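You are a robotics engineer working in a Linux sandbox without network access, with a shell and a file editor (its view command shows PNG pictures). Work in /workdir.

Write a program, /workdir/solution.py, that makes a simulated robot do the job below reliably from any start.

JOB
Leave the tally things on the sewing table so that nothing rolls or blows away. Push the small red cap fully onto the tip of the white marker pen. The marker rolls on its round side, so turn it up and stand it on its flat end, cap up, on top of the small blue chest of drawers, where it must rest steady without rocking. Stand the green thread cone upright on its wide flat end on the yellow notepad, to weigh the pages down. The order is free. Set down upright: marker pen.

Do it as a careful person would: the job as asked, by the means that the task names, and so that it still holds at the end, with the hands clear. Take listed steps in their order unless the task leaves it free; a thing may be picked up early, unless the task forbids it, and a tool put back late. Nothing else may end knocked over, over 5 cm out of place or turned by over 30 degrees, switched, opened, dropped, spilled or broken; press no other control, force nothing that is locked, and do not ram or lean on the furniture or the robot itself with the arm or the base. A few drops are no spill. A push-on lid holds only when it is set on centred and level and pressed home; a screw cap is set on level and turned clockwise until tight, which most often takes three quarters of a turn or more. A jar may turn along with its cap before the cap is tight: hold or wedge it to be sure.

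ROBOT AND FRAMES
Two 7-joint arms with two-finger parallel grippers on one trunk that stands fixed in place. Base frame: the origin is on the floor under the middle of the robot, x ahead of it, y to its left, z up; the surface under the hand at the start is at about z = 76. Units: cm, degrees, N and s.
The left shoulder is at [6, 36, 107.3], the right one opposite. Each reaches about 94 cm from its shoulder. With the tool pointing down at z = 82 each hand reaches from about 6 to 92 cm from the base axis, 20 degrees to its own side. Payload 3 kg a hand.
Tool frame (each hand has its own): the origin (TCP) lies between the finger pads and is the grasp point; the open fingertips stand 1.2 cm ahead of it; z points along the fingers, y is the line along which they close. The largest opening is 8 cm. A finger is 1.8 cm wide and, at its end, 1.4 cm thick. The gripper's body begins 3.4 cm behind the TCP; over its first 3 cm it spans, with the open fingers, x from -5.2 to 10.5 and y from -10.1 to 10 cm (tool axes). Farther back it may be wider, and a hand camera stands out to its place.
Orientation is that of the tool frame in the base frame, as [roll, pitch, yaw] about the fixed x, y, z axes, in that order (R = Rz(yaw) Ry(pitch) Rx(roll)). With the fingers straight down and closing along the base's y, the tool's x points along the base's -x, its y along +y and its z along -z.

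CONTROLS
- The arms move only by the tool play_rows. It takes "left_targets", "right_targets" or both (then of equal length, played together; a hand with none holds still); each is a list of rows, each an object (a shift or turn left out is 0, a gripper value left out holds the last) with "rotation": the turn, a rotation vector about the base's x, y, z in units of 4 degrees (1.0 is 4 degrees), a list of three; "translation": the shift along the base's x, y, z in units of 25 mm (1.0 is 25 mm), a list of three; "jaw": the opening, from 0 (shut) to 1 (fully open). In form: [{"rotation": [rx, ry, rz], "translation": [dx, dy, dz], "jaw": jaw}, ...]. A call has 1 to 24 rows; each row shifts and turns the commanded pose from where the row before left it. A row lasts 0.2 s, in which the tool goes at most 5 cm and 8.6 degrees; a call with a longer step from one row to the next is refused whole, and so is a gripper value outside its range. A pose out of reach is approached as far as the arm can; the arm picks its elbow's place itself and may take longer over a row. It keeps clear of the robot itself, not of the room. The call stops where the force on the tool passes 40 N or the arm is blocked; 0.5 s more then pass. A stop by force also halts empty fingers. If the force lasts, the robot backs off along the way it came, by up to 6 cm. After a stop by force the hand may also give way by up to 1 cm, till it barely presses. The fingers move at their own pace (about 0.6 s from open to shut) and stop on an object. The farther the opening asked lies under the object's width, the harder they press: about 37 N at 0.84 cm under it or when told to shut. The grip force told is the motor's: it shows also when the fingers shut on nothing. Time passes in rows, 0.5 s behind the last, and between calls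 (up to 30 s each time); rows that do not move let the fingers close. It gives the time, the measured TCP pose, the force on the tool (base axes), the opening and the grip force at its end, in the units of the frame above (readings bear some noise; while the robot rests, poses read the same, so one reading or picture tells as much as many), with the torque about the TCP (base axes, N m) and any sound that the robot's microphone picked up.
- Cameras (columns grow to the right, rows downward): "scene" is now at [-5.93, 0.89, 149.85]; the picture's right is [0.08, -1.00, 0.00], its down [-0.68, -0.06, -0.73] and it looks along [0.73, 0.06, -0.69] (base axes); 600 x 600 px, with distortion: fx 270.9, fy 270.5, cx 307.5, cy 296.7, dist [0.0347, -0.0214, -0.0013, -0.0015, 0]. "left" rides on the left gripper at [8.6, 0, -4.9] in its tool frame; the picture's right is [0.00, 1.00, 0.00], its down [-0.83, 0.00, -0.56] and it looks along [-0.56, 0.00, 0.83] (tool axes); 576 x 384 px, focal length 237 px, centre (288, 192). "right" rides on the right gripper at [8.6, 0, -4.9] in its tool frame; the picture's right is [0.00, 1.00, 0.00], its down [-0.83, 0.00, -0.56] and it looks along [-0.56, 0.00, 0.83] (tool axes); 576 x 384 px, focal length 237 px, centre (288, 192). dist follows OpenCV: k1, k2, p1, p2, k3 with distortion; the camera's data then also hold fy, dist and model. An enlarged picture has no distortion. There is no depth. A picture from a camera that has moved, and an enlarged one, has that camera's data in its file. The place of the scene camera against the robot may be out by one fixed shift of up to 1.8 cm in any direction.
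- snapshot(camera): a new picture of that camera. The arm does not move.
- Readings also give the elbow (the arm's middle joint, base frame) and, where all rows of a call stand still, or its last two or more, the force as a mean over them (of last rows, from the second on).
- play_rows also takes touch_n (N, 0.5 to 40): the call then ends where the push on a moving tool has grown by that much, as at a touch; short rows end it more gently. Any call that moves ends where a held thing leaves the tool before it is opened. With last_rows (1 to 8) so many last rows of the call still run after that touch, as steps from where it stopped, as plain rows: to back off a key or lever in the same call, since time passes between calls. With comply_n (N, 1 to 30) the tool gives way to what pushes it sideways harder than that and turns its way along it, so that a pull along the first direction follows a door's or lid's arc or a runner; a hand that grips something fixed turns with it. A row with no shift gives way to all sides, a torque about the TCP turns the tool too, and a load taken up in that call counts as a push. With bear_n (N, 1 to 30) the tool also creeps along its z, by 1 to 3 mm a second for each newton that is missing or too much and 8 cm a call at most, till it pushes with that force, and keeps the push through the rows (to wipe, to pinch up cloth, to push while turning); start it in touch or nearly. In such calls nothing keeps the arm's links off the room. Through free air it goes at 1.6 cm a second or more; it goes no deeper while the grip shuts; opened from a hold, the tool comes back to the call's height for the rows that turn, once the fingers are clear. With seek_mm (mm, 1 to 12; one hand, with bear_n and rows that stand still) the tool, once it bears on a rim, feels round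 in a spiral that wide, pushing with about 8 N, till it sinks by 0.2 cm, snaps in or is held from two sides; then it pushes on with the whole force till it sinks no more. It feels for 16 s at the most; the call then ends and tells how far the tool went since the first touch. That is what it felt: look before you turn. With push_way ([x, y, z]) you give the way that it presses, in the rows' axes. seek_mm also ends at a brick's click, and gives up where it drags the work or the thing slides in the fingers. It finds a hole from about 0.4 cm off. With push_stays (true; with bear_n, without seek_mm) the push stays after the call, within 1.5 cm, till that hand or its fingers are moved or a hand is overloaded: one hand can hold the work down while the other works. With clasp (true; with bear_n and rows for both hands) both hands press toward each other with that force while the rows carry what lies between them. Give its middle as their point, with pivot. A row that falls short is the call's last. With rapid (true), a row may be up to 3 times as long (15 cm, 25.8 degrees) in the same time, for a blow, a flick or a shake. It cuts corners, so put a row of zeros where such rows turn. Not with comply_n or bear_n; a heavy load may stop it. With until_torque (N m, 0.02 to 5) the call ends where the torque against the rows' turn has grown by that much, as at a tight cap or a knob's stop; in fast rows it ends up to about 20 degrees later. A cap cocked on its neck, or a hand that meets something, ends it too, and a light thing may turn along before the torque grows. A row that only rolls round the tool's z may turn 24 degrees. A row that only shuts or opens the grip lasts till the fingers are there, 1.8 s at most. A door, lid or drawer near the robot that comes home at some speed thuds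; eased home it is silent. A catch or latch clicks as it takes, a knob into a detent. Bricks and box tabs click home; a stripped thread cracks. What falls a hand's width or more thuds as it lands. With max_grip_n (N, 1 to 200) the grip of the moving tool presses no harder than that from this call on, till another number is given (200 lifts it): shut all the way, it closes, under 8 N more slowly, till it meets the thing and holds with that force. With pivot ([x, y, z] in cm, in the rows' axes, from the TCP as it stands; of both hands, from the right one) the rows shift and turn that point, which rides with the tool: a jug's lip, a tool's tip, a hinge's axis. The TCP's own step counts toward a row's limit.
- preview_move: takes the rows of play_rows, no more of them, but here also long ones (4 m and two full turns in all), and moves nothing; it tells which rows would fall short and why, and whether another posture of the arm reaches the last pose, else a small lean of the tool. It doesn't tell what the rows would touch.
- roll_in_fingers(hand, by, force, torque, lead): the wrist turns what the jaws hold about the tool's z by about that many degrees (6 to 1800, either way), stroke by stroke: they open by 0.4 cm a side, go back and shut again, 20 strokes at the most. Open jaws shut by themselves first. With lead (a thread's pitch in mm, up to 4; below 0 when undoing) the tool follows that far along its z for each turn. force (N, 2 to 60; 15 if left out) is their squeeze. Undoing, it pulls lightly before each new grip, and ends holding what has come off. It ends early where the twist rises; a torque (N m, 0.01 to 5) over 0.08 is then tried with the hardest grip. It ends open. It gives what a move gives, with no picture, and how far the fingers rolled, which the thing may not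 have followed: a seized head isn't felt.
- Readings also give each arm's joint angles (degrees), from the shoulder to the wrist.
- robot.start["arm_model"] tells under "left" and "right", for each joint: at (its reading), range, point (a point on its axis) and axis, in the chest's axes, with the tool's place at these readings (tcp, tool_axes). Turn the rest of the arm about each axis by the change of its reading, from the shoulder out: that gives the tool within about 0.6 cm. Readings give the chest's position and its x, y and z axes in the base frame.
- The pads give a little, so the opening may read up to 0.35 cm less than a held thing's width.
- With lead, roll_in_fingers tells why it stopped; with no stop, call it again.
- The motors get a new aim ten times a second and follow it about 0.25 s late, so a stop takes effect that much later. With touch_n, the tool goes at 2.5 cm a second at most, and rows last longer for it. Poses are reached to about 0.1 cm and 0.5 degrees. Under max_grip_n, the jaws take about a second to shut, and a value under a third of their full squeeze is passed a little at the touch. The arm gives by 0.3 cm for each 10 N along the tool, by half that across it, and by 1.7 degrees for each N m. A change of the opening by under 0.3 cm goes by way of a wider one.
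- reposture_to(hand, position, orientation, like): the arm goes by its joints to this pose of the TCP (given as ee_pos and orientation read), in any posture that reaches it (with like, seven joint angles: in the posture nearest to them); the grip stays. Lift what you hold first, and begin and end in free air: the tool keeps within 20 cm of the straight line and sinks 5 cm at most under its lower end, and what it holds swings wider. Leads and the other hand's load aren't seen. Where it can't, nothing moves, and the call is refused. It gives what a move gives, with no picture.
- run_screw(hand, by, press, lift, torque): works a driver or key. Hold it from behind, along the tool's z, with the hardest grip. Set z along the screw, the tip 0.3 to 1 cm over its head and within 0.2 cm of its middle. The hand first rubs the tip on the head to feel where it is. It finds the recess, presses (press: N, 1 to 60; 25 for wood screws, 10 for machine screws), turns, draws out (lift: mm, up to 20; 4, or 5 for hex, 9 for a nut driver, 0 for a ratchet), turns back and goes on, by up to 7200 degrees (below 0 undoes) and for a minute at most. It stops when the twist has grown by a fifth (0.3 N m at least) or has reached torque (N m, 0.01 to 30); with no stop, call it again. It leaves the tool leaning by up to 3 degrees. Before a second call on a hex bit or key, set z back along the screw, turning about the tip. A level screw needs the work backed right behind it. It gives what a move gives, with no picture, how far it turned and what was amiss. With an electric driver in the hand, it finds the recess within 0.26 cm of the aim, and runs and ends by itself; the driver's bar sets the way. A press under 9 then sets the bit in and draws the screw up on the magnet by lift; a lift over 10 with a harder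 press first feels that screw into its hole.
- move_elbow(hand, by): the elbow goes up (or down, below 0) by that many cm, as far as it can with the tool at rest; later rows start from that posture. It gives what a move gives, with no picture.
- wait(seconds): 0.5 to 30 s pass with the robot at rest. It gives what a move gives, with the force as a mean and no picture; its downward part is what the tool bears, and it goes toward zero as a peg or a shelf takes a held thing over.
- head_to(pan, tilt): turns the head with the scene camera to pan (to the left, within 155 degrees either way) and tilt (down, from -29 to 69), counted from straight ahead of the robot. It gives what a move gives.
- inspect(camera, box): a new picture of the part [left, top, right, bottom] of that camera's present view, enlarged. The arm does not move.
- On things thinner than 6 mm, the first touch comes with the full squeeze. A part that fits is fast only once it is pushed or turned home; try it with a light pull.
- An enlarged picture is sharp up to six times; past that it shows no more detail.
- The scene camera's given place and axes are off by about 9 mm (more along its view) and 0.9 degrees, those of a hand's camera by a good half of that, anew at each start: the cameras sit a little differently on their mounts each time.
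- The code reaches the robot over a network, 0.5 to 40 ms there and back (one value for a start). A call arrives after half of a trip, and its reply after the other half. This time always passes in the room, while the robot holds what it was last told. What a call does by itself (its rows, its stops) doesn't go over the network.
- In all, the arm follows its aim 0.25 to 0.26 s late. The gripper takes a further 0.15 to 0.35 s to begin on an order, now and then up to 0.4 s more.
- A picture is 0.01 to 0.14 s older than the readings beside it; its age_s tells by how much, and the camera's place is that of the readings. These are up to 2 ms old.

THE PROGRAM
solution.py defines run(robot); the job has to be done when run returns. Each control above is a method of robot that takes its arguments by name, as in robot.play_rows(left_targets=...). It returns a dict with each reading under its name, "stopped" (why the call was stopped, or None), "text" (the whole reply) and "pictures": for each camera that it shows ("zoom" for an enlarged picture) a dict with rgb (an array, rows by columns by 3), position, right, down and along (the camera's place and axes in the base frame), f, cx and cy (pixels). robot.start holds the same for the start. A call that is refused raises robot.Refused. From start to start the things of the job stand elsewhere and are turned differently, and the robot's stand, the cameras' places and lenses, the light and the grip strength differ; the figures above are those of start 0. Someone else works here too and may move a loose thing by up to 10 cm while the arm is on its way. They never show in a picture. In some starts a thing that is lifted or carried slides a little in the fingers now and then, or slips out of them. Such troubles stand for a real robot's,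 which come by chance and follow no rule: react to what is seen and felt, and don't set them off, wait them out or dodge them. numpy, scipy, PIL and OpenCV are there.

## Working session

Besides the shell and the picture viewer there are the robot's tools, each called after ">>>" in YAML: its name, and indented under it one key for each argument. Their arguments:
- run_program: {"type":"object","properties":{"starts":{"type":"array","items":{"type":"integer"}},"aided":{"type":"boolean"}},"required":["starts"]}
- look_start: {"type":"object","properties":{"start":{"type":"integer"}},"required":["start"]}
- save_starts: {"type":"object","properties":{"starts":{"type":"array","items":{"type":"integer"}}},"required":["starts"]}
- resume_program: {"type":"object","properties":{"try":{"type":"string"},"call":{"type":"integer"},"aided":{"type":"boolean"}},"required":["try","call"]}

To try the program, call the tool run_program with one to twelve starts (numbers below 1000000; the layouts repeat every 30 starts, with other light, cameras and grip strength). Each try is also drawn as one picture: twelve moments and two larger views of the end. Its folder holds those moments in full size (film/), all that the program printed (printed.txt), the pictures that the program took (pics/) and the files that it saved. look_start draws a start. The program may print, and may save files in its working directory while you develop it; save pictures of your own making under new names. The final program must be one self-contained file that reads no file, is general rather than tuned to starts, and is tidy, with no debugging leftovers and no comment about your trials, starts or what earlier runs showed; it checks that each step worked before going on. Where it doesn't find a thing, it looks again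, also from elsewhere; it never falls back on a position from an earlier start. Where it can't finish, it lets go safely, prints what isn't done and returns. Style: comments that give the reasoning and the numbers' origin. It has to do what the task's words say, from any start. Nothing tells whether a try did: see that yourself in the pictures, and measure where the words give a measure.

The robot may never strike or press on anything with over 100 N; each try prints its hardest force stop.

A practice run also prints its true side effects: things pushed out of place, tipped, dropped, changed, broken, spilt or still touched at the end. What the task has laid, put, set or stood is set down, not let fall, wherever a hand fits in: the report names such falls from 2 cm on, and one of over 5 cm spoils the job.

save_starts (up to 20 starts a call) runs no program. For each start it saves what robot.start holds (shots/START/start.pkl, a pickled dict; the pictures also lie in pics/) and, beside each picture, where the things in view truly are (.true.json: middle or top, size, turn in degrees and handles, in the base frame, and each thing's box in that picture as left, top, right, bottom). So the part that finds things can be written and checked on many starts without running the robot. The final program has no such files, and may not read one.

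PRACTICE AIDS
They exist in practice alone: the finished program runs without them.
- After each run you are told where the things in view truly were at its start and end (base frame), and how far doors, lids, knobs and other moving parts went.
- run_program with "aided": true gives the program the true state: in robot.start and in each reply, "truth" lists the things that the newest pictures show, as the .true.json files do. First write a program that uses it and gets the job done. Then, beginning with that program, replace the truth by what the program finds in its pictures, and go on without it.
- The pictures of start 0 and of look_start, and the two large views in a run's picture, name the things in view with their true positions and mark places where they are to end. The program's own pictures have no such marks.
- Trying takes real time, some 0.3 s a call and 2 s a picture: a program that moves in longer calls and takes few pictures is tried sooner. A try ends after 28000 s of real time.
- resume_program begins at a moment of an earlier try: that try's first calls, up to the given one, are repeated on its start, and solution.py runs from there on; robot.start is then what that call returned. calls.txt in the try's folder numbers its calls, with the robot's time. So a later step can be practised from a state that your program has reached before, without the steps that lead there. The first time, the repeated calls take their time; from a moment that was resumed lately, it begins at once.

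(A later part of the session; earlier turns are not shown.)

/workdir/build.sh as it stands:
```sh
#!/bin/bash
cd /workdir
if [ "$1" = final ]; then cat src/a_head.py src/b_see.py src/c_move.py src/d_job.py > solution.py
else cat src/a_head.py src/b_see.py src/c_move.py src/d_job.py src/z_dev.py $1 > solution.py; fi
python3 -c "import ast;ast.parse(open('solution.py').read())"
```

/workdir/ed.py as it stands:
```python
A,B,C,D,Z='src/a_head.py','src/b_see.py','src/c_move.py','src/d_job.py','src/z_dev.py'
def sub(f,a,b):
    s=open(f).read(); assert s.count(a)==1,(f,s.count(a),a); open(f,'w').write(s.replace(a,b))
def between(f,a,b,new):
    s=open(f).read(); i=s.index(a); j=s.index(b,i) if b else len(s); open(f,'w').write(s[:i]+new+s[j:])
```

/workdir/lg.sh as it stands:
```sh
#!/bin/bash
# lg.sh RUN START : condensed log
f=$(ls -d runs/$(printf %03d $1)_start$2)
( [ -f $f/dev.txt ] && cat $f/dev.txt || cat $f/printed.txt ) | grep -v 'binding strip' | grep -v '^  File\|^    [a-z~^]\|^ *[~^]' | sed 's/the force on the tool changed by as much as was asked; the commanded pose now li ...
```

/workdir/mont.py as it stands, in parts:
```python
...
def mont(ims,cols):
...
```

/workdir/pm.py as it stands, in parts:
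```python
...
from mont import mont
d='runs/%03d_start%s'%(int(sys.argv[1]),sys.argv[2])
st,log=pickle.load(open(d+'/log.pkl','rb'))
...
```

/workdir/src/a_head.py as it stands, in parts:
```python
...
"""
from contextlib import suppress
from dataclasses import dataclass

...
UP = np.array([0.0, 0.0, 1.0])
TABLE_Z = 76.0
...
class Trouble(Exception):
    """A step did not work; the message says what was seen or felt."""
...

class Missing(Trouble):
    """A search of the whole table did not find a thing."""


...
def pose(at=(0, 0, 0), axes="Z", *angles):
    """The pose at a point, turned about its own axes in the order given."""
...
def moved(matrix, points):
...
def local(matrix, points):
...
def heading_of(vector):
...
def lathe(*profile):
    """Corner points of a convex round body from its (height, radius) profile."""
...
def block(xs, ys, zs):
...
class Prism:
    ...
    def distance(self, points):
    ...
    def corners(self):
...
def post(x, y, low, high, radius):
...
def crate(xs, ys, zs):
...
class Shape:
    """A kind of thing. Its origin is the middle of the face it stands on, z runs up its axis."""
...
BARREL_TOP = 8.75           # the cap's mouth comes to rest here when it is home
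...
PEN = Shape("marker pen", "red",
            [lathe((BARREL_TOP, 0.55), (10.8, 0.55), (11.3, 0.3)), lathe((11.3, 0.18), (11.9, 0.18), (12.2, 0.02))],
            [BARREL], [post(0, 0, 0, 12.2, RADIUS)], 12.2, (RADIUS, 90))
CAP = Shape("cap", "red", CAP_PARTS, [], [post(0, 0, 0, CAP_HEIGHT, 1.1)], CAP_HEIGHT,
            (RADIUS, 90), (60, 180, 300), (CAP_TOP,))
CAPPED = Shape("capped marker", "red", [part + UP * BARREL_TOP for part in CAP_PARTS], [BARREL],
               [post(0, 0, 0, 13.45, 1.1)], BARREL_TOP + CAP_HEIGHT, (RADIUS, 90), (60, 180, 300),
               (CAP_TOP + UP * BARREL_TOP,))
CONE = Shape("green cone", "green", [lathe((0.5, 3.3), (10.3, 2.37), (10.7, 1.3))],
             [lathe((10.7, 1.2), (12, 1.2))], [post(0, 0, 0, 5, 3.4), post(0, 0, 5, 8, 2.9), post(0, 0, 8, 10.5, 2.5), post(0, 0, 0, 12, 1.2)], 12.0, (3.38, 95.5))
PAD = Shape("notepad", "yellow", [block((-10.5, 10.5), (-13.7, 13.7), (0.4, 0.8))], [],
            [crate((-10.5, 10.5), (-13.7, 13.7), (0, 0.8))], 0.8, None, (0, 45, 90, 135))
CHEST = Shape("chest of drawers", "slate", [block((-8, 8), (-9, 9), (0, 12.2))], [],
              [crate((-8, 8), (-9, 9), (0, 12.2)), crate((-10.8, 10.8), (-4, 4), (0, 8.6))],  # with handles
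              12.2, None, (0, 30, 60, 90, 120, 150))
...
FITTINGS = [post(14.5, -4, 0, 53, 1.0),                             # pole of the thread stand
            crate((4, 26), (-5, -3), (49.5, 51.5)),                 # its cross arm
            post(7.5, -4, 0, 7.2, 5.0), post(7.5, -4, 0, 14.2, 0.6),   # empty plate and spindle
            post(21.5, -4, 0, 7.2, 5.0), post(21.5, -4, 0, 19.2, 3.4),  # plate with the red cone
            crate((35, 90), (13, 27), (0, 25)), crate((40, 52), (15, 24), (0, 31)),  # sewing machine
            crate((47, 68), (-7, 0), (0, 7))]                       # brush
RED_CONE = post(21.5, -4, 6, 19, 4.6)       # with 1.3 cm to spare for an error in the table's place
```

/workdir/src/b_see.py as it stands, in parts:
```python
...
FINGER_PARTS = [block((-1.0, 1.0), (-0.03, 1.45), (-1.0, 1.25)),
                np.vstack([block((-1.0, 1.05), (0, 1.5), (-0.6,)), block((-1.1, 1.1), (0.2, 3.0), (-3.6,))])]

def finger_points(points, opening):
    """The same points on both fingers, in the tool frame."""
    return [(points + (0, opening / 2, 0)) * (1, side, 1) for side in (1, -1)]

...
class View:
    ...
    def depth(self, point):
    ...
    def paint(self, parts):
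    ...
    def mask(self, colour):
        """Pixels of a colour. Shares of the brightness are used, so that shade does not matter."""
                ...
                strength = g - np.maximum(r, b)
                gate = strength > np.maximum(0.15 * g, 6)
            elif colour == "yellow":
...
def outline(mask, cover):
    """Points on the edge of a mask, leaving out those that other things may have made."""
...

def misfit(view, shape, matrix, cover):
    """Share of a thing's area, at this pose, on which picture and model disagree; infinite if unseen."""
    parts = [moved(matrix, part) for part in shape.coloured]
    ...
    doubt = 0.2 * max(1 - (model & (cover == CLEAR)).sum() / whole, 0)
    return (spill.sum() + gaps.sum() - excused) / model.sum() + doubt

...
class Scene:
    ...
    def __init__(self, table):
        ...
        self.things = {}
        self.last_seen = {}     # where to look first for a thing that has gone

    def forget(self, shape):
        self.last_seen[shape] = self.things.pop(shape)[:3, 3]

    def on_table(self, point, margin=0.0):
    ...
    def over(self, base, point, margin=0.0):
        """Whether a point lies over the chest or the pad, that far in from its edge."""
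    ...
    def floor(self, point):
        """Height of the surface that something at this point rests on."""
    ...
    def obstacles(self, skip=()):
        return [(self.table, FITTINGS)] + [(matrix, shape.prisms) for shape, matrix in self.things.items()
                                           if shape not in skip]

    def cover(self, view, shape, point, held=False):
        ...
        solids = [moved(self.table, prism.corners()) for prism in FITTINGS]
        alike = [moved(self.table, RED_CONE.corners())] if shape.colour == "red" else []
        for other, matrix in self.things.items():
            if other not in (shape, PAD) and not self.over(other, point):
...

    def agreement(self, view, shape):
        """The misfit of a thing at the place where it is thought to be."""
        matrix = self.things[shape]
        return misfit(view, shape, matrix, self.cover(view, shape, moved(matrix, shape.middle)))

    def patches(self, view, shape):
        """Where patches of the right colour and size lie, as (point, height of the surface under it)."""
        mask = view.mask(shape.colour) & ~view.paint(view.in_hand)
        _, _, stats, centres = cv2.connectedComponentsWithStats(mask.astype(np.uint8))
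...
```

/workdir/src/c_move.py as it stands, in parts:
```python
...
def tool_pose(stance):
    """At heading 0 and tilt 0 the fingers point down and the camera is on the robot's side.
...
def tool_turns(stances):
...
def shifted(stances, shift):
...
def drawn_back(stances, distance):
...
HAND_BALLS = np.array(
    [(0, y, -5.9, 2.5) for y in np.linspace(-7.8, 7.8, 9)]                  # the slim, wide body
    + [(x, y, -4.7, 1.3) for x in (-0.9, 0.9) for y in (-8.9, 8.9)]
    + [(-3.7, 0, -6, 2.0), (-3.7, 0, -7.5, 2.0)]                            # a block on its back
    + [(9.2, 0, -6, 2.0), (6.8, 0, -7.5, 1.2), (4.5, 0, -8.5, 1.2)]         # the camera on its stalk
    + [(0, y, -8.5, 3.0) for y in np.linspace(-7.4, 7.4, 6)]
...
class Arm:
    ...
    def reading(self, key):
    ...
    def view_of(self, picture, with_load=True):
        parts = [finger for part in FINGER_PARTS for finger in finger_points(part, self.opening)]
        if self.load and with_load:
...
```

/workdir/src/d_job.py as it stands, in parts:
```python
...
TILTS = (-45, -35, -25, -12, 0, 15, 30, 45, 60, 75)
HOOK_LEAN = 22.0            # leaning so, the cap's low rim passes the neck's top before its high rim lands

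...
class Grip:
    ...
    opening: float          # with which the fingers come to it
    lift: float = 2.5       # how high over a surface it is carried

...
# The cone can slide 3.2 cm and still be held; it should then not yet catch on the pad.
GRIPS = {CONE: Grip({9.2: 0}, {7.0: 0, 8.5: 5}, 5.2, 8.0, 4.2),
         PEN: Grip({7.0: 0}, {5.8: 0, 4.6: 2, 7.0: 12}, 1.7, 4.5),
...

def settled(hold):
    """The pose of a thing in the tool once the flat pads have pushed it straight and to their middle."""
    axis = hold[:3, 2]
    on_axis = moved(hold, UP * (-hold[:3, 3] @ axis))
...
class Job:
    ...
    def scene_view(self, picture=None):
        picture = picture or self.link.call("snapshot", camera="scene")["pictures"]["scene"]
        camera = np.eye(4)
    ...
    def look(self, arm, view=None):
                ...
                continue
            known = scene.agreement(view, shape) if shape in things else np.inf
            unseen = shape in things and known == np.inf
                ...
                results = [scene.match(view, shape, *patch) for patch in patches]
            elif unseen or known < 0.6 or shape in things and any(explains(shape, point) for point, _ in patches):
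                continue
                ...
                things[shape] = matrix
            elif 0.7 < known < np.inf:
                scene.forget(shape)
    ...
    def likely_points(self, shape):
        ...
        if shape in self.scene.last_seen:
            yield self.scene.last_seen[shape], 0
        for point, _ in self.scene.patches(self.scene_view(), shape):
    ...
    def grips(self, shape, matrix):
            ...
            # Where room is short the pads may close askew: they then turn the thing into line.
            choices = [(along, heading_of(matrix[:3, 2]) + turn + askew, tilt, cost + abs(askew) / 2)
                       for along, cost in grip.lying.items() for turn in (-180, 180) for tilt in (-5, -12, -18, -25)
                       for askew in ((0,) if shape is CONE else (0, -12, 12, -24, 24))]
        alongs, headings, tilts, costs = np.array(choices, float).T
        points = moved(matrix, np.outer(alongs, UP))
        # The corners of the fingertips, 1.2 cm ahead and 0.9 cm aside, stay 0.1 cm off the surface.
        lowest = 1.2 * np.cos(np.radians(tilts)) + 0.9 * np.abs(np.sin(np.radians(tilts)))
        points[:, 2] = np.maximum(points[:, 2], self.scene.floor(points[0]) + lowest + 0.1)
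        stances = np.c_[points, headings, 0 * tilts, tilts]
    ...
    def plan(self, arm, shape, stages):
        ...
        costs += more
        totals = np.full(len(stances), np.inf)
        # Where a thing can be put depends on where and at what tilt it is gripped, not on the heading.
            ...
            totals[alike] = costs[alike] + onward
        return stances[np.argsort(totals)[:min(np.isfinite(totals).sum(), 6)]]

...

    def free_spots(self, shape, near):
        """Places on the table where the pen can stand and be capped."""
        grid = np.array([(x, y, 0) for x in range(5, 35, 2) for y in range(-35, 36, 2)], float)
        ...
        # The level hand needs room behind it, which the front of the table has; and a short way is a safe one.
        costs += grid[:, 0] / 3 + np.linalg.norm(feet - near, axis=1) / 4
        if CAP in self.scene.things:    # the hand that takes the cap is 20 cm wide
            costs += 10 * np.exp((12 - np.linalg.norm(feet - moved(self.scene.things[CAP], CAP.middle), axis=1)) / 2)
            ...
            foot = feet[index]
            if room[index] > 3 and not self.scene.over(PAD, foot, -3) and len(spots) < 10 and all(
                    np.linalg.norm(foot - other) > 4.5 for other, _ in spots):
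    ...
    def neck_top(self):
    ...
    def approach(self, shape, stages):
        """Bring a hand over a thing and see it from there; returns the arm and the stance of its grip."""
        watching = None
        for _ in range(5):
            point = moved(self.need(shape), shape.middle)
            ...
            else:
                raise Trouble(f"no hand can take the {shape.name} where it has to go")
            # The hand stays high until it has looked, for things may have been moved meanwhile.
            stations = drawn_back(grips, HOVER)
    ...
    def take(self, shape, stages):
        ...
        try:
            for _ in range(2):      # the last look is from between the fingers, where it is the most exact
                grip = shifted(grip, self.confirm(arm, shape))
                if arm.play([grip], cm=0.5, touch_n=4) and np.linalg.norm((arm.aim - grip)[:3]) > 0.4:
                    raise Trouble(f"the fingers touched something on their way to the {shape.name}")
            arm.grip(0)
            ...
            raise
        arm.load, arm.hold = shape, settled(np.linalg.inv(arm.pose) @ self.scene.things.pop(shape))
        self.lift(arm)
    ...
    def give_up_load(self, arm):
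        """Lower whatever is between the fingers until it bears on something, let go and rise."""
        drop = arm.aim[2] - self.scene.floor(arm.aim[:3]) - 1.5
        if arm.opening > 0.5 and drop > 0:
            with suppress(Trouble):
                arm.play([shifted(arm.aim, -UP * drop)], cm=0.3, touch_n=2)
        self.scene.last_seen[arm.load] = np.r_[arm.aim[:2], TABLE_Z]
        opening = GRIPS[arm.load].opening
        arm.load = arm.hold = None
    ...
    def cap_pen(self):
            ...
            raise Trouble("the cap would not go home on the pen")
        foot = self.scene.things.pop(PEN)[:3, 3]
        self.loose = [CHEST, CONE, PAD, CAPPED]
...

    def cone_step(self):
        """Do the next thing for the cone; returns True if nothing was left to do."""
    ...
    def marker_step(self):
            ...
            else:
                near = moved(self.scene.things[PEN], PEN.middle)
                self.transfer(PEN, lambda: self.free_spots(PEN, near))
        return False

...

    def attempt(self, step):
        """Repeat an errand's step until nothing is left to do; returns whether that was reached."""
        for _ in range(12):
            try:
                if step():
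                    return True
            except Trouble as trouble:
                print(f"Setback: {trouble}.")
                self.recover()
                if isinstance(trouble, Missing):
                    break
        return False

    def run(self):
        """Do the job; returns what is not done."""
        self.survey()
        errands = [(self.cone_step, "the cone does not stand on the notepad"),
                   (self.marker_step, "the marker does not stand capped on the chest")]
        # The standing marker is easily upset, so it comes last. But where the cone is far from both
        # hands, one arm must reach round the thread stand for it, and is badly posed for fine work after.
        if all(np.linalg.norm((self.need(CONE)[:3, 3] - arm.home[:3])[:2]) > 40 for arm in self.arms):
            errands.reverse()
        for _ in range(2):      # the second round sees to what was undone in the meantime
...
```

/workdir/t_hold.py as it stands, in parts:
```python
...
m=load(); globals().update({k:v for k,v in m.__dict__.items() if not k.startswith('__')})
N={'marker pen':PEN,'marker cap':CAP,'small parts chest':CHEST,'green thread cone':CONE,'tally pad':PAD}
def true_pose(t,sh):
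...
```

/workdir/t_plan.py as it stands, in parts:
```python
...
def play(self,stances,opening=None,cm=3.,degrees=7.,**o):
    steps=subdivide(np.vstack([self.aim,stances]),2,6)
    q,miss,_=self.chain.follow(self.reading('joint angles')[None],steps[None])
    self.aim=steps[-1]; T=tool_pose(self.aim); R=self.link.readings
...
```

View /workdir/pics/show.png

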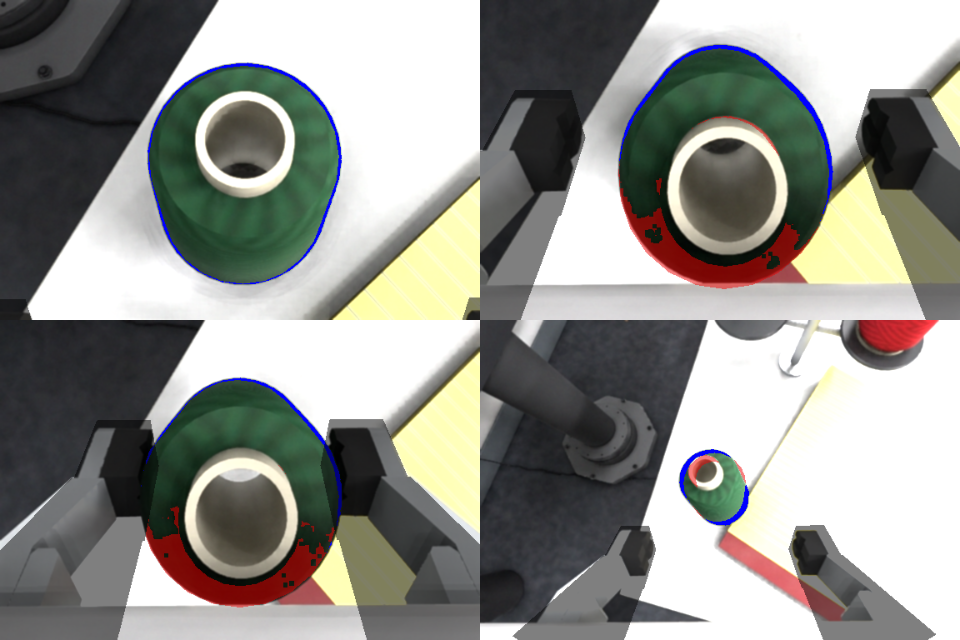

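```bash
cd /workdir && cat > /tmp/e3.py <<'EOF'
from ed import *
sub(B, "gate = strength > np.maximum(0.15 * g, 6)", "gate = strength > 0.13 * g + 1.8       # under the hand the cone is all but black")
sub(A, '''CONE = Shape("green cone", "green", [lathe((0.5, 3.3), (10.3, 2.37), (10.7, 1.3))],
             [lathe((10.7, 1.2), (12, 1.2))], [post(0, 0, 0, 5, 3.4), post(0, 0, 5, 8, 2.9), post(0, 0, 8, 10.5, 2.5), post(0, 0, 0, 12, 1.2)], 12.0, (3.38, 95.5))''',
'''CONE = Shape("green cone", "green", [lathe((0.5, 3.4), (10.3, 2.44), (10.7, 1.3))], [lathe((10.7, 1.2), (12, 1.2))],
             [post(0, 0, 0, top, radius) for top, radius in ((5, 3.4), (8, 2.9), (10.5, 2.5), (12, 1.2))],
             12.0, (3.42, 95.5))''')
sub(B, '''

def finger_points(''', '''HAND_FRONT = block((-2.2, 2.2), (-10, 10), (-4.4, -3.4))      # shows at the foot of the picture


def finger_points(''')
sub(C, "parts = [finger for part in FINGER_PARTS for finger in finger_points(part, self.opening)]",
       "parts = [HAND_FRONT] + [finger for part in FINGER_PARTS for finger in finger_points(part, self.opening)]")
between(A, "            crate((47, 68), (-7, 0), (0, 7))]", None, '''            crate((47, 68), (-7, 0), (0, 7))]                       # brush
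# Other red things, with 1.3 cm to spare for an error in their place: on the table the red cone and
# the brush's handle, and on the notepad the binding strip, which may be at either end.
RED_FITTINGS = [post(21.5, -4, 6, 19, 4.6), crate((45.5, 69.5), (-8.5, 1.5), (3, 8))]
BINDING = [block((-11.8, 11.8), (13 * end, 17.3 * end), (0, 1)) for end in (1, -1)]

''')
sub(B, '''        self.last_seen = {}     # where to look first for a thing that has gone

    def forget(self, shape):
        self.last_seen[shape] = self.things.pop(shape)[:3, 3]
''', '''        self.last_seen = {}     # where a thing that has gone from sight may still be

    def forget(self, shape):
        self.last_seen[shape] = self.things.pop(shape)

    def remove(self, shape):
        """Take a thing off the table's plan; returns the pose it had."""
        self.last_seen.pop(shape, None)
        return self.things.pop(shape)
''')
sub(B, '''        return [(self.table, FITTINGS)] + [(matrix, shape.prisms) for shape, matrix in self.things.items()
                                           if shape not in skip]
''', '''        things = {**self.last_seen, **self.things}
        return [(self.table, FITTINGS)] + [(matrix, shape.prisms) for shape, matrix in things.items() if shape not in skip]

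    def lookalikes(self, shape):
        """Corner points of the things outside the job that have this thing's colour."""
        parts = [moved(self.table, prism.corners()) for prism in RED_FITTINGS]
        parts += [moved(self.things[PAD], end) for end in BINDING if PAD in self.things]
        return parts if shape.colour == "red" else []
''')
sub(B, '''        alike = [moved(self.table, RED_CONE.corners())] if shape.colour == "red" else []
''', '''        alike = self.lookalikes(shape)
''')
sub(B, "mask = view.mask(shape.colour) & ~view.paint(view.in_hand)", "mask = view.mask(shape.colour) & ~view.paint(view.in_hand + self.lookalikes(shape))")
sub(B, '''def misfit(view, shape, matrix, cover):
    """Share of a thing's area, at this pose, on which picture and model disagree; infinite if unseen."""''',
'''def misfit(view, shape, matrix, cover, spill_counts=True):
    """Share of a thing's area, at this pose, on which picture and model disagree; infinite if unseen.

    They disagree where the colour leaves gaps in the model, and where it spills over its outline.
    """''')
sub(B, "return (spill.sum() + gaps.sum() - excused) / model.sum() + doubt", "return (spill_counts * spill.sum() + gaps.sum() - excused) / model.sum() + doubt")
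sub(B, '''    def agreement(self, view, shape):
        """The misfit of a thing at the place where it is thought to be."""
        matrix = self.things[shape]
        return misfit(view, shape, matrix, self.cover(view, shape, moved(matrix, shape.middle)))
''', '''    def agreement(self, view, shape):
        """The misfit of a thing at the place where it is thought to be, and the part of it due to gaps."""
        if shape not in self.things:
            return np.inf, np.inf
        matrix = self.things[shape]
        cover = self.cover(view, shape, moved(matrix, shape.middle))
        return misfit(view, shape, matrix, cover), misfit(view, shape, matrix, cover, spill_counts=False)
''')
sub(D, "known = scene.agreement(view, shape) if shape in things else np.inf", "known, lacking = scene.agreement(view, shape)")
sub(D, "elif unseen or known < 0.6 or shape", "elif unseen or lacking < 0.5 or shape")
sub(D, "elif 0.7 < known < np.inf:", "elif 0.55 < lacking < np.inf:")
sub(D, "yield self.scene.last_seen[shape], 0", "yield self.scene.last_seen[shape][:3, 3], 0")
sub(D, "self.scene.things.pop(shape))", "self.scene.remove(shape))")
sub(D, "self.scene.things.pop(PEN)[:3, 3]", "self.scene.remove(PEN)[:3, 3]")
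sub(D, "self.scene.last_seen[arm.load] = np.r_[arm.aim[:2], TABLE_Z]\n        opening = GRIPS[arm.load].opening", "self.scene.last_seen[arm.load] = pose((*arm.aim[:2], self.scene.floor(arm.aim[:3])))\n        opening = GRIPS[arm.load].opening")
sub(D, "not self.scene.over(PAD, foot, -3)", "not self.scene.over(PAD, foot, -7)")
# gentler end of the approach to a grip
sub(D, "stay 0.1 cm off the surface", "stay 0.2 cm off the surface")
sub(D, "+ lowest + 0.1)", "+ lowest + 0.2)")
sub(D, '''            for _ in range(2):      # the last look is from between the fingers, where it is the most exact
                grip = shifted(grip, self.confirm(arm, shape))
                if arm.play([grip], cm=0.5, touch_n=4) and np.linalg.norm((arm.aim - grip)[:3]) > 0.4:
''', '''            # The last look is from between the fingers, where it is the most exact. A stop takes effect
            # 0.25 s late, so the last bit, where the fingertips come near the table, is crept.
            for short, step in ((0.7, 0.5), (0, 0.1)):
                grip = shifted(grip, self.confirm(arm, shape))
                if arm.play([drawn_back(grip, short)], cm=step, touch_n=4) and np.linalg.norm((arm.aim - grip)[:3]) > 0.4:
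''')
EOF
python3 /tmp/e3.py && ./build.sh && cat > t_reg.py <<'EOF'
"""misfit at the true pose over all logged pictures"""
from t_hold import *
from mont import mont
import collections
res=collections.defaultdict(list)
for d in sys.argv[1:]:
    R=Run(d); 
    for c in range(1,min(len(R.r.log),200)+1):
        R.to(c)
        if R.n not in('inspect','snapshot') or R.k['camera']=='scene': continue
        arm=R.arm(); v=arm.view_of(R.pic()); sc=R.j.scene; sc.things={}
        capped='marker cap' in R.T and 'marker pen' in R.T and abs(np.linalg.norm(np.subtract(R.T['marker cap']['centre'],R.T['marker pen']['centre']))-5)<.25 and R.T['marker pen']['tilt']<5 and R.T['marker cap']['centre'][2]>86
        for n,sh in N.items():
            t=R.T.get(n)
            if not t or not(t['tilt']<2 or sh is PEN and t['tilt']>88): continue
            M=true_pose(t,sh)
            if capped and sh is PEN: continue
            if capped and sh is CAP: sh,M=CAPPED,M@pose(-UP*BARREL_TOP)
            sc.things[sh]=M
        for sh in sc.things:
            e,l=sc.agreement(v,sh)
            if np.isfinite(e): res[sh.name,R.n].append((e,l,d[5:],c))
for k,v in sorted(res.items()):
    a=np.array([x[:2] for x in v]); print(k,len(v),np.percentile(a[:,0],[50,90,100]),np.percentile(a[:,1],[50,90,100]),[(round(x[1],2),)+x[2:] for x in sorted(v,key=lambda x:-x[1])[:3]])
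EOF
python3 t_reg.py runs/018_start{5,11,12,13,14,15} runs/017_start{3,6,7,8,9,10} | sed 's/np.float64//g'
```

```text
('cap', 'inspect') 99 [0.11 0.22 0.73] [0.08 0.14 0.44] [((0.44), '017_start10', 34), ((0.21), '018_start5', 55), ((0.21), '018_start14', 1)]
('cap', 'snapshot') 80 [0.16 0.28 1.05] [0.14 0.25 1.05] [((1.05), '017_start7', 29), ((0.86), '017_start10', 5), ((0.43), '017_start10', 33)]
('capped marker', 'inspect') 42 [0.07 0.11 0.14] [0.06 0.09 0.14] [((0.14), '018_start5', 141), ((0.1), '017_start10', 108), ((0.09), '017_start8', 111)]
('capped marker', 'snapshot') 33 [0.13 0.25 0.43] [0.1  0.23 0.43] [((0.43), '017_start8', 113), ((0.33), '017_start10', 130), ((0.25), '017_start7', 130)]
('chest of drawers', 'inspect') 30 [0.14 0.33 0.54] [0.14 0.33 0.54] [((0.54), '018_start13', 92), ((0.52), '018_start13', 94), ((0.4), '018_start13', 84)]
('chest of drawers', 'snapshot') 102 [0.08 0.34 0.44] [0.08 0.26 0.42] [((0.42), '018_start13', 83), ((0.37), '018_start11', 49), ((0.37), '018_start11', 35)]
('green cone', 'inspect') 78 [0.13 0.17 0.51] [0.12 0.16 0.51] [((0.51), '017_start10', 100), ((0.21), '017_start10', 35), ((0.19), '017_start8', 20)]
('green cone', 'snapshot') 68 [0.17 0.25 0.88] [0.17 0.25 0.88] [((0.88), '018_start14', 70), ((0.55), '017_start10', 99), ((0.33), '018_start14', 76)]
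('marker pen', 'inspect') 121 [0.15 0.31 0.68] [0.08 0.16 0.37] [((0.37), '017_start7', 2), ((0.36), '017_start8', 2), ((0.31), '017_start10', 1)]
('marker pen', 'snapshot') 73 [0.18 0.41 1.03] [0.15 0.32 0.72] [((0.72), '017_start7', 4), ((0.69), '017_start10', 5), ((0.5), '017_start7', 43)]
('notepad', 'inspect') 17 [0.15 0.35 0.61] [0.15 0.34 0.61] [((0.61), '017_start3', 21), ((0.49), '018_start11', 23), ((0.25), '018_start15', 3)]
('notepad', 'snapshot') 127 [0.14 0.22 0.48] [0.12 0.17 0.46] [((0.46), '018_start11', 24), ((0.42), '017_start3', 22), ((0.39), '018_start5', 143)]
```

```bash
cd /workdir && cat > pv.py <<'EOF'
"""pv.py run:start:call:name ... : pictures with the true outline of a thing"""
from t_hold import *
from mont import mont
ims=[]
for a in sys.argv[1:]:
    r,s,c,nm=a.split(':'); R=Run('runs/%03d_start%s'%(int(r),s)).to(int(c)); arm=R.arm(); v=arm.view_of(R.pic())
    n=[k for k in N if nm in k][0]; sh=N[n]; M=true_pose(R.T[n],sh)
    im=R.pic()['rgb'][...,::-1].copy()
    cs,_=cv2.findContours(v.paint([moved(M,p) for p in sh.coloured]).astype(np.uint8),cv2.RETR_LIST,cv2.CHAIN_APPROX_NONE)
    cv2.drawContours(im,cs,-1,(0,255,255),1)
    im=cv2.resize(im,(480,320),interpolation=cv2.INTER_AREA); cv2.putText(im,a,(5,20),0,.6,(0,255,255),2); ims.append(im)
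cv2.imwrite('pics/show.png',mont(ims,3 if len(ims)>4 else 2))
EOF
python3 pv.py 17:7:29:cap 17:10:5:cap 17:7:4:pen 18:14:70:cone 17:10:99:cone 18:11:24:pad
```

```text
(no output)
```

View /workdir/pics/show.png

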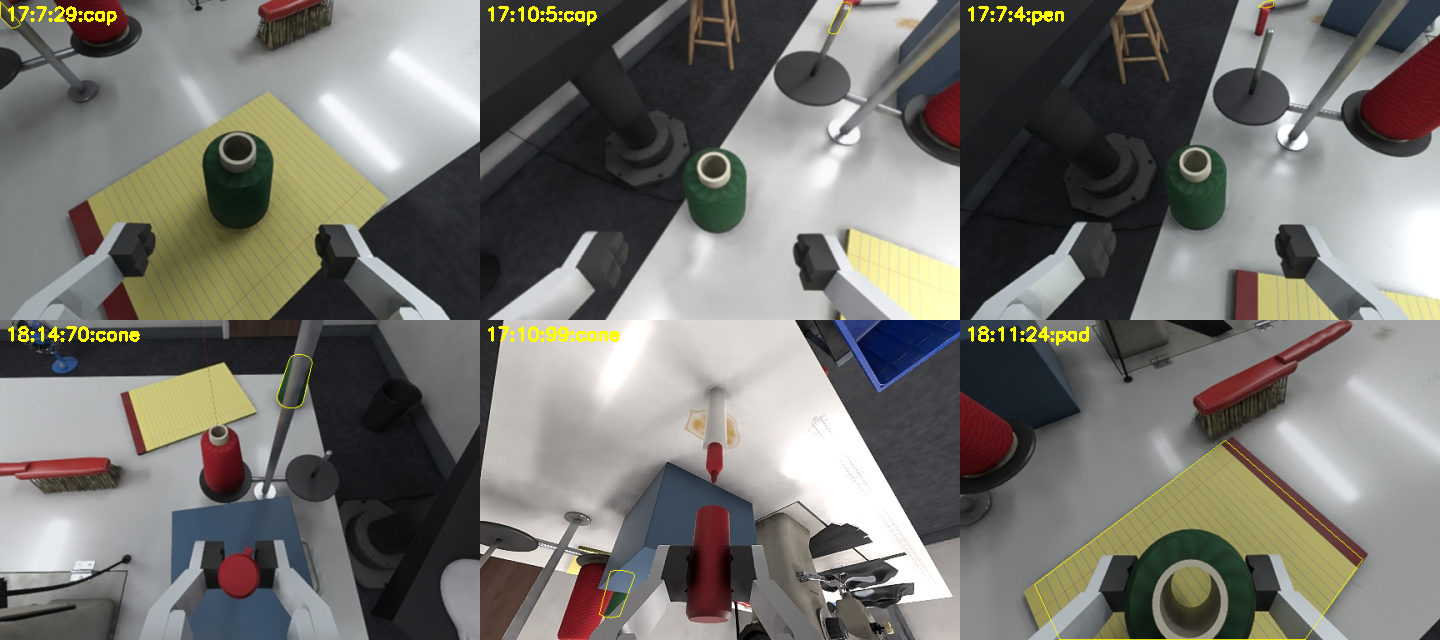

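```bash
cd /workdir && cat > /tmp/e4.py <<'EOF'
from ed import *
sub(D, "            elif 0.55 < lacking < np.inf:\n", "            elif 0.55 < lacking < np.inf and view.depth(things[shape][:3, 3]) < 40:     # farther off, a pole may hide it\n")
EOF
python3 /tmp/e4.py && ./build.sh && cat > t_drop.py <<'EOF'
"""feasibility of picking up dropped things"""
from t_plan import *
import collections
seed=int(sys.argv[1]); rng=np.random.default_rng(seed); out=collections.defaultdict(list)
def lay(j,sh,a,b,spread):
    sc=j.scene
    while True:
        p=a+(b-a)*rng.uniform()+np.r_[rng.normal(0,spread,2),0]; p[2]=95; fl=sc.floor(p)
        M=pose((p[0],p[1],fl+sh.lying[0]),'ZYZ',rng.uniform(0,360),sh.lying[1],rng.uniform(0,360))@pose(-UP*sh.height/2)
        pts=moved(M,np.outer(np.linspace(0,sh.height,7),UP))
        if not all(sc.on_table(q,1) for q in pts[2:5]): continue
        if min(pr.distance(local(X,pts)).min() for X,prs in sc.obstacles(skip=(sh,PAD)) for pr in prs)<sh.lying[0]-.05: continue
        if fl>80 and not sc.over(CHEST,p,1.5): continue
        return M
for s in range(seed,30,2):
  for kind in sys.argv[2:]:
    j=setup(s); th=j.scene.things; c0=th[CAP][:3,3]; mid=moved(th[PEN],PEN.middle); spot=j.free_spots(PEN,mid)[0][0]
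    if kind=='pen': sh=PEN; th[PEN]=lay(j,PEN,moved(th[PEN],UP*6),spot,4); st=lambda:[(j.free_spots(PEN,mid),0)]
    if kind=='cap': sh=CAP; th[PEN]=pose(spot); th[CAP]=lay(j,CAP,c0,spot,4); st=lambda:[([(j.neck_top(),0)],0)]
    if kind=='capped': sh=CAPPED; del th[PEN],th[CAP]; th[CAPPED]=lay(j,CAPPED,spot,th[CHEST][:3,3],5); st=lambda:[(j.spots_on(CHEST),0)]
    if kind=='cone': sh=CONE; th[CONE]=lay(j,CONE,th[CONE][:3,3],th[PAD][:3,3],4); st=lambda:[(j.spots_on(PAD),0)]
    p=moved(th[sh],sh.middle)
    full=any(len(j.plan(a,sh,st())) for a in j.nearest_arms(p))
    bare=full or any(len(j.plan(a,sh,[])) for a in j.nearest_arms(p))
    gap=CHEST.prisms[0].distance(local(th[CHEST],moved(th[sh],UP*sh.height/2)))
    out[kind].append('ok' if full else f"{s}:{'stage' if bare else 'GRIP'}({gap:.0f},z{p[2]:.0f})")
for k,v in out.items(): print(k,' '.join(v))
EOF
export OMP_NUM_THREADS=1; time (python3 t_drop.py 0 pen cap capped cone & python3 t_drop.py 1 pen cap capped cone; wait)
```

```text
pen ok ok ok ok ok ok ok 15:stage(9,z77) ok ok ok ok ok ok 29:GRIP(3,z77)
cap ok 3:GRIP(13,z77) 5:GRIP(8,z77) 7:GRIP(9,z77) ok ok 13:GRIP(10,z77) ok ok ok 21:GRIP(7,z77) ok ok ok ok
capped 1:GRIP(1,z89) 3:GRIP(1,z89) 5:GRIP(5,z77) ok 9:GRIP(10,z77) 11:GRIP(1,z89) 13:GRIP(9,z77) ok ok 19:GRIP(7,z77) ok ok 25:GRIP(2,z77) ok ok
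cone 1:GRIP(28,z79) ok ok ok ok 11:GRIP(33,z80) ok ok 17:GRIP(33,z79) 19:GRIP(32,z80) ok ok ok 27:GRIP(34,z79) ok
pen 0:GRIP(6,z77) ok ok ok ok 10:stage(8,z77) ok 14:GRIP(11,z77) ok ok ok ok ok ok ok
cap 0:GRIP(10,z77) ok ok 6:GRIP(7,z77) ok ok 12:GRIP(8,z77) 14:GRIP(9,z77) ok 18:GRIP(3,z77) 20:GRIP(14,z77) ok ok ok 28:GRIP(10,z77)
capped 0:GRIP(8,z77) ok ok 6:GRIP(2,z77) ok 10:GRIP(2,z77) ok ok ok ok ok 22:GRIP(1,z89) 24:GRIP(10,z77) ok ok
cone ok ok ok 6:GRIP(35,z80) ok ok ok 14:stage(27,z80) ok ok ok ok ok 26:stage(23,z80) ok
real	3m52.637s
user	5m47.012s
sys	1m44.146s
```

```bash
cd /workdir && cat > t_drop2.py <<'EOF'
"""which extra grips would help with dropped things"""
from t_plan import *
exec(open('t_drop.py').read().split('for s in range')[0].split('\n',2)[2])
def variants(j,sh,M,alongs,tilts,askews,turns):
    h=heading_of(M[:3,2]); ch=np.array([(a,h+tu+k,t) for a in alongs for tu in turns for t in tilts for k in askews if abs(h+tu+k)<250],float)
    al,hd,ti=ch.T; P=moved(M,np.outer(al,UP)); low=1.2*np.cos(np.radians(ti))+.9*np.abs(np.sin(np.radians(ti)))
    P[:,2]=np.maximum(P[:,2],j.scene.floor(P[0])+low+.2); S=np.c_[P,hd,0*ti,ti]
    balls=local(M,HAND_BALLS[:,:3]@np.swapaxes(tool_turns(S),1,2)+P[:,None])
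    gaps=np.min([p.distance(balls)-HAND_BALLS[:,3] for p in sh.prisms],(0,2)); S=S[gaps>.5]
    if not len(S): return False
    p=moved(M,sh.middle)
    return any(np.isfinite(j.reach(a,a.aim,a.reading('joint angles'),S,sh,j.scene.floor(p))[0]).any() for a in j.nearest_arms(p))
for s in list(range(seed,30,2))*2:
  for kind in sys.argv[2:]:
    j=setup(s); th=j.scene.things; c0=th[CAP][:3,3]; mid=moved(th[PEN],PEN.middle); spot=j.free_spots(PEN,mid)[0][0]
    if kind=='pen': sh=PEN; th[PEN]=lay(j,PEN,moved(th[PEN],UP*6),spot,4)
    if kind=='cap': sh=CAP; th[PEN]=pose(spot); th[CAP]=lay(j,CAP,c0,spot,4)
    if kind=='capped': sh=CAPPED; del th[PEN],th[CAP]; th[CAPPED]=lay(j,CAPPED,spot,th[CHEST][:3,3],5)
    if kind=='cone': sh=CONE; th[CONE]=lay(j,CONE,th[CONE][:3,3],th[PAD][:3,3],4)
    A=list(GRIPS[sh].lying); M=th[sh]; K=(0,) if sh is CONE else (0,-12,12,-24,24); T=(-5,-12,-18,-25); wide=(0,-12,12,-24,24,-36,36,-48,48)[:5 if sh is CONE else 9]
    A2={CAP:A,CONE:[4,7,8.5,9.5]}.get(sh,[1.5,4,6.5,8.2,11.5 if sh is CAPPED else 8.3])
    for name,args in [('base',(A,T,K,(-180,180))),('tilt',(A,(-35,-25,-15,-5,5,15),K,(-180,180))),('askew',(A,(-35,-25,-15,-5,5,15),wide,(-180,180))),
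        ('along',(A2,(-35,-25,-15,-5,5,15),wide,(-180,180))),('any',(A2,(-35,-20,0,20,40),wide,(-360,-180,0,180,360))),('ends',([2.35],(-35,-20,0,20,40),(0,),(-270,-90,90,270)))]:
        if (name!='ends' or sh is CAP) and variants(j,sh,M,*args): break
    else: name='none%d(%.0f,z%.0f)'%(s,CHEST.prisms[0].distance(local(th[CHEST],moved(M,UP*sh.height/2))),M[2,3])
    out[kind].append(name)
for k,v in out.items(): print(k,dict(collections.Counter(v)))
EOF
export OMP_NUM_THREADS=1; time (python3 t_drop2.py 0 pen cap capped cone & python3 t_drop2.py 1 pen cap capped cone; wait)
```

```text
pen {'tilt': 2, 'base': 27, 'askew': 1}
cap {'none0(10,z77)': 1, 'base': 17, 'any': 2, 'none12(8,z77)': 1, 'none14(9,z77)': 1, 'none18(3,z77)': 1, 'tilt': 2, 'none0(20,z77)': 1, 'askew': 2, 'none12(13,z77)': 1, 'none14(2,z77)': 1}
capped {'along': 3, 'base': 22, 'any': 2, 'askew': 1, 'tilt': 2}
cone {'base': 24, 'none6(35,z81)': 1, 'askew': 4, 'any': 1}
pen {'base': 26, 'along': 1, 'tilt': 1, 'askew': 1, 'any': 1}
cap {'base': 19, 'tilt': 4, 'none7(9,z77)': 1, 'askew': 1, 'none21(7,z77)': 1, 'any': 2, 'none9(17,z77)': 1, 'none17(4,z77)': 1}
capped {'askew': 2, 'along': 2, 'base': 19, 'tilt': 6, 'any': 1}
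cone {'askew': 5, 'base': 22, 'none11(33,z81)': 1, 'none13(19,z81)': 1, 'any': 1}
real	4m42.179s
user	7m19.202s
sys	1m44.300s
```

```bash
cd /workdir && cat > /tmp/e5.py <<'EOF'
from ed import *
sub(A, '''class Missing(Trouble):''', '''class Awkward(Trouble):
    """No grip is free with which a thing could be brought to its place."""

    def __init__(self, shape):
        super().__init__(f"no hand can take the {shape.name} where it has to go")
        self.shape = shape


class Missing(Trouble):''')
sub(A, "from contextlib import suppress\n", "from collections import Counter\nfrom contextlib import suppress\n")
between(D, "GRIPS = {CONE", "\n\ndef settled", '''GRIPS = {CONE: Grip({9.2: 0}, {7.0: 0, 8.5: 5}, 5.2, 8.0, 24, 4.2),
         PEN: Grip({7.0: 0}, {5.8: 0, 4.6: 2, 7.0: 12, 8.0: 20}, 1.7, 4.5, 36),
         CAP: Grip({2.5: 0, 3.3: 5}, {2.5: 0, 3.2: 3}, 1.8, 4.5, 36),
         CAPPED: Grip({11.25: 0}, {6.5: 0, 5.0: 3, 8.0: 3, 11.25: 10}, 1.7, 4.5, 36)}
''')
sub(D, "    lift: float = 2.5 ", "    askew: int              # the most by which this opening lets them come askew to it when it lies\n    lift: float = 2.5 ")
between(D, "            choices = [(along, heading_of(matrix", "        alongs, headings", '''            choices = [(along, heading_of(matrix[:3, 2]) + turn + askew, tilt, cost + abs(askew) / 2 + tilt_cost)
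                       for along, cost in grip.lying.items() for tilt, tilt_cost in LYING_TILTS.items()
                       for turn in (-180, 180) for askew in range(-grip.askew, grip.askew + 1, 12)]
''')
sub(D, "HOOK_LEAN = 22.0", "LYING_TILTS = {-35: 8, -25: 0, -18: 0, -12: 0, -5: 0, 5: 8, 15: 12}     # with what speaks against each\nHOOK_LEAN = 22.0")
between(D, "        totals = np.full(len(stances), np.inf)", "        return stances[np.argsort(totals)", '''        totals, good = np.full(len(stances), np.inf), 0
        # Where a thing can be put depends on where and at what tilt it is gripped, not on the heading.
        while good < 10 and np.isfinite(costs).any():
            first = np.argmin(costs)
            origin, posture, onward = stances[first], joints[first], 0
            hold = settled(np.linalg.inv(tool_pose(origin)) @ matrix)
            for index, (spots, rise) in enumerate(stages):
                ends, end_costs, end_joints = self.places(arm, origin, posture, shape, hold @ pose(-UP * rise), spots)
                if not len(ends):
                    onward += 100 if index else np.inf      # after a first stage it can be taken anew
                    break
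                origin, posture, onward = ends[0], end_joints[0], onward + end_costs[0]
            alike = (alongs == alongs[first]) & (stances[:, 5] == stances[first, 5])
            totals[alike], costs[alike] = costs[alike] + onward, np.inf
            good += onward < 100
''')
sub(D, '''        watching = None
        for _ in range(5):''', '''        watching, doubted = None, False
        for _ in range(6):''')
sub(D, '''                raise Trouble(f"no hand can take the {shape.name} where it has to go")
''', '''                if watching or doubted:
                    raise Awkward(shape)
                self.scene.forget(shape)    # it may have been seen wrongly from afar
                doubted = True
                continue
''')
sub(D, '''    def free_spots(self, shape, near):
        """Places on the table where the pen can stand and be capped."""''', '''    def free_spots(self, shape, near, at_least=0.0):
        """Places on the table where a thing can stand with room round it: near a point, but that far from it."""''')
sub(D, '''        costs += grid[:, 0] / 3 + np.linalg.norm(feet - near, axis=1) / 4
''', '''        way = np.linalg.norm((feet - near)[:, :2], axis=1)
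        costs += grid[:, 0] / 3 + way / 4
''')
sub(D, "if room[index] > 3 and not self.scene.over(PAD, foot, -7) and len(spots) < 10 and all(\n                    np.linalg.norm(foot - other) > 4.5 for other, _ in spots):",
 "free = room[index] > shape.prisms[0].radius + 2 and way[index] >= at_least and not self.scene.over(PAD, foot, -7)\n            if free and len(spots) < 10 and all(np.linalg.norm(foot - other) > 4.5 for other, _ in spots):")
sub(D, '''        drop = arm.aim[2] - self.scene.floor(arm.aim[:3]) - 1.5
''', '''        arm.grip(0)     # fingers that have just lost a thing take a moment to meet
        drop = arm.aim[2] - self.scene.floor(arm.aim[:3]) - 1.5
''')
sub(D, '''                near = moved(self.scene.things[PEN], PEN.middle)
                self.transfer(PEN, lambda: self.free_spots(PEN, near))
''', '''                self.stand_on_table(PEN)
''')
sub(D, '''    def cone_step(self):''', '''    def stand_on_table(self, shape, at_least=0.0):
        near = moved(self.need(shape), shape.middle)
        self.transfer(shape, lambda: self.free_spots(shape, near, at_least))

    def cone_step(self):''')
between(D, "    def attempt(self, step):", "    def run(self):", '''    def attempt(self, step):
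        """Repeat an errand's step until nothing is left to do; returns whether that was reached."""
        setbacks, in_the_way = Counter(), None
        for _ in range(16):
            try:
                if in_the_way:
                    self.stand_on_table(in_the_way, at_least=8.0)
                elif step():
                    return True
                in_the_way = None
            except Trouble as trouble:
                print(f"Setback: {trouble}.")
                self.recover()
                setbacks[str(trouble)] += 1
                if isinstance(trouble, Missing) or setbacks[str(trouble)] > 3:
                    break
                # What cannot go in one move may go in two, and what hems the cap in is mostly the pen.
                awkward = isinstance(trouble, Awkward) and not in_the_way
                in_the_way = {CAP: PEN}.get(trouble.shape, trouble.shape) if awkward else None
        return False

''')
EOF
python3 /tmp/e5.py && ./build.sh; ./lg.sh 18 11 170 | grep -v ' look ' | grep -B7 -A3 '>>' | head -40; export OMP_NUM_THREADS=1; python3 t_plan.py 0 5 | cut -c1-300
```

```text
 #33 plan 2.9s left marker pen [(11, -25), (11, -18), (11, -25), (23, -25), (11, -12), (11, -12)]
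 #34 travel 0.1s left #0 [ 59.17 35.47 91. 10.55 0. -25. ] q [ -1 9 -3 144 -39 4 45] t=52.4
 #36 focus 0.5s marker pen True [-0.05 -0.02] tilt 90.0/90 at [61.9, 35.9, 76.9]
 #36 plan 3.3s left marker pen [(11, -25), (11, -18), (11, -12), (11, -25), (23, -25), (11, -12)]
 #37 travel 0.0s left #0 [ 59.19 35.51 83.91 10.52 0. -25. ] q [ 18 22 -25 138 -58 -8 66] t=57.8
 #38 focus 0.3s marker pen True [-0.11 -0.02] tilt 90.0/90 at [61.9, 35.9, 76.9]
 #40 focus 0.3s marker pen False n/a
>> Setback: the marker pen has been moved.
#42 recover 0.0s 
 #43 travel 0.1s left #0 [ 65.9 39.33 103. -0.5 0. 15. ] q [-25 22 25 95 -9 81 3] t=67.4
#47 peer 1.4s 
 #47 plan 2.2s left marker pen [(11, -25), (11, -18), (11, -12), (11, -25), (11, -12), (23, -18)]
 #48 travel 0.1s left #0 [ 59.17 35.47 91. 10.52 0. -25. ] q [-27 9 21 142 -53 6 55] t=73.5
 #50 focus 0.3s marker pen True [-0.06 -0.] tilt 90.0/90 at [61.9, 35.9, 76.9]
 #50 plan 2.5s left marker pen [(11, -18), (11, -12), (23, -18), (11, -12), (11, -25), (11, -18)]
 #51 travel 0.0s left #0 [ 59.96 35.67 84.18 10.64 0. -18. ] q [-27 21 21 136 -55 10 55] t=77.8
 #52 focus 0.4s marker pen True [-0.08 0.04] tilt 90.0/90 at [61.9, 35.9, 76.9]
 #54 focus 0.2s marker pen False n/a
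>> Setback: the marker pen has been moved.
#56 recover 0.0s 
 #57 travel 0.1s left #0 [ 65.9 39.42 103. -0.5 0. 15. ] q [-40 26 45 95 -18 82 8] t=87.2
#61 peer 1.5s 
 #61 plan 3.2s left marker pen [(11, -18), (11, -12), (23, -18), (11, -12), (11, -25), (11, -5)]
 #62 travel 0.1s left #0 [ 59.94 35.69 91. 10.55 0. -18. ] q [-41 12 38 140 -34 16 38] t=94.0
 #64 focus 0.4s marker pen True [-0.06 -0.01] tilt 90.0/90 at [61.9, 35.9, 76.9]
 #64 plan 2.9s left marker pen [(11, -18), (11, -12), (23, -18), (11, -12), (11, -25), (11, -18)]
 #65 travel 0.1s left #0 [ 59.96 35.66 84.18 10.56 0. -18. ] q [-30 22 24 135 -57 11 56] t=99.4
 #66 focus 0.4s marker pen True [-0.11 -0.01] tilt 90.0/90 at [61.9, 35.9, 76.9]
 #68 focus 0.4s marker pen False n/a
>> Setback: the marker pen has been moved.
#70 recover 0.0s 
 #71 travel 0.1s left #0 [ 65.89 39.35 103. -0.5 0. 15. ] q [-44 27 48 95 -19 82 9] t=109.0
#76 peer 1.6s 
--
 #77 travel 0.1s left #0 [ 59.93 35.68 91. 10.59 0. -18. ] q [-42 12 38 139 -37 16 40] t=115.1
 #79 focus 0.4s marker pen True [-0.04 0.04] tilt 90.0/90 at [61.9, 35.9, 76.9]
 #79 plan 2.8s left marker pen [(11, -18), (11, -12), (23, -18), (11, -25), (11, -12), (11, -18)]
 #80 travel 0.0s left #0 [ 59.98 35.71 84.18 10.73 0. -18. ] q [-31 23 25 135 -59 12 58] t=120.1
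 #81 focus 0.4s marker pen True [-0.11 0.01] tilt 90.0/90 at [61.9, 35.9, 76.9]
 #82 STOP stopped in row 14 (left hand): TOUCH []
0 r[58,-30,-45,45]c1 r[77,-28,-105,45]c2 r[57,-20,0,0]c2 l[60,25,34,-18]c1 l[59,29,105,72]c8 l[58,15,60,0]c1 l[59,28,60,0]c11 l[59,28,60,0]c11 l[79,28,0,0]c8 l[54,31,0,0]c0 [] 22s
5 r[62,-28,-75,60]c1 r[86,-33,-120,60]c2 r[53,-26,0,0]c0 l[62,26,58,-5]c1 l[59,29,90,85]c8 l[53,15,-180,45]c1 l[59,28,-165,45]c12 l[57,28,-165,45]c11 l[70,8,-180,45]c7 l[56,19,0,0]c0 [] 14s
```

```bash
cd /workdir && grep -c Awkward solution.py && python3 pv.py 18:11:38:pen 18:11:40:pen 18:11:54:pen 18:11:83:pen
```

```text
3
```

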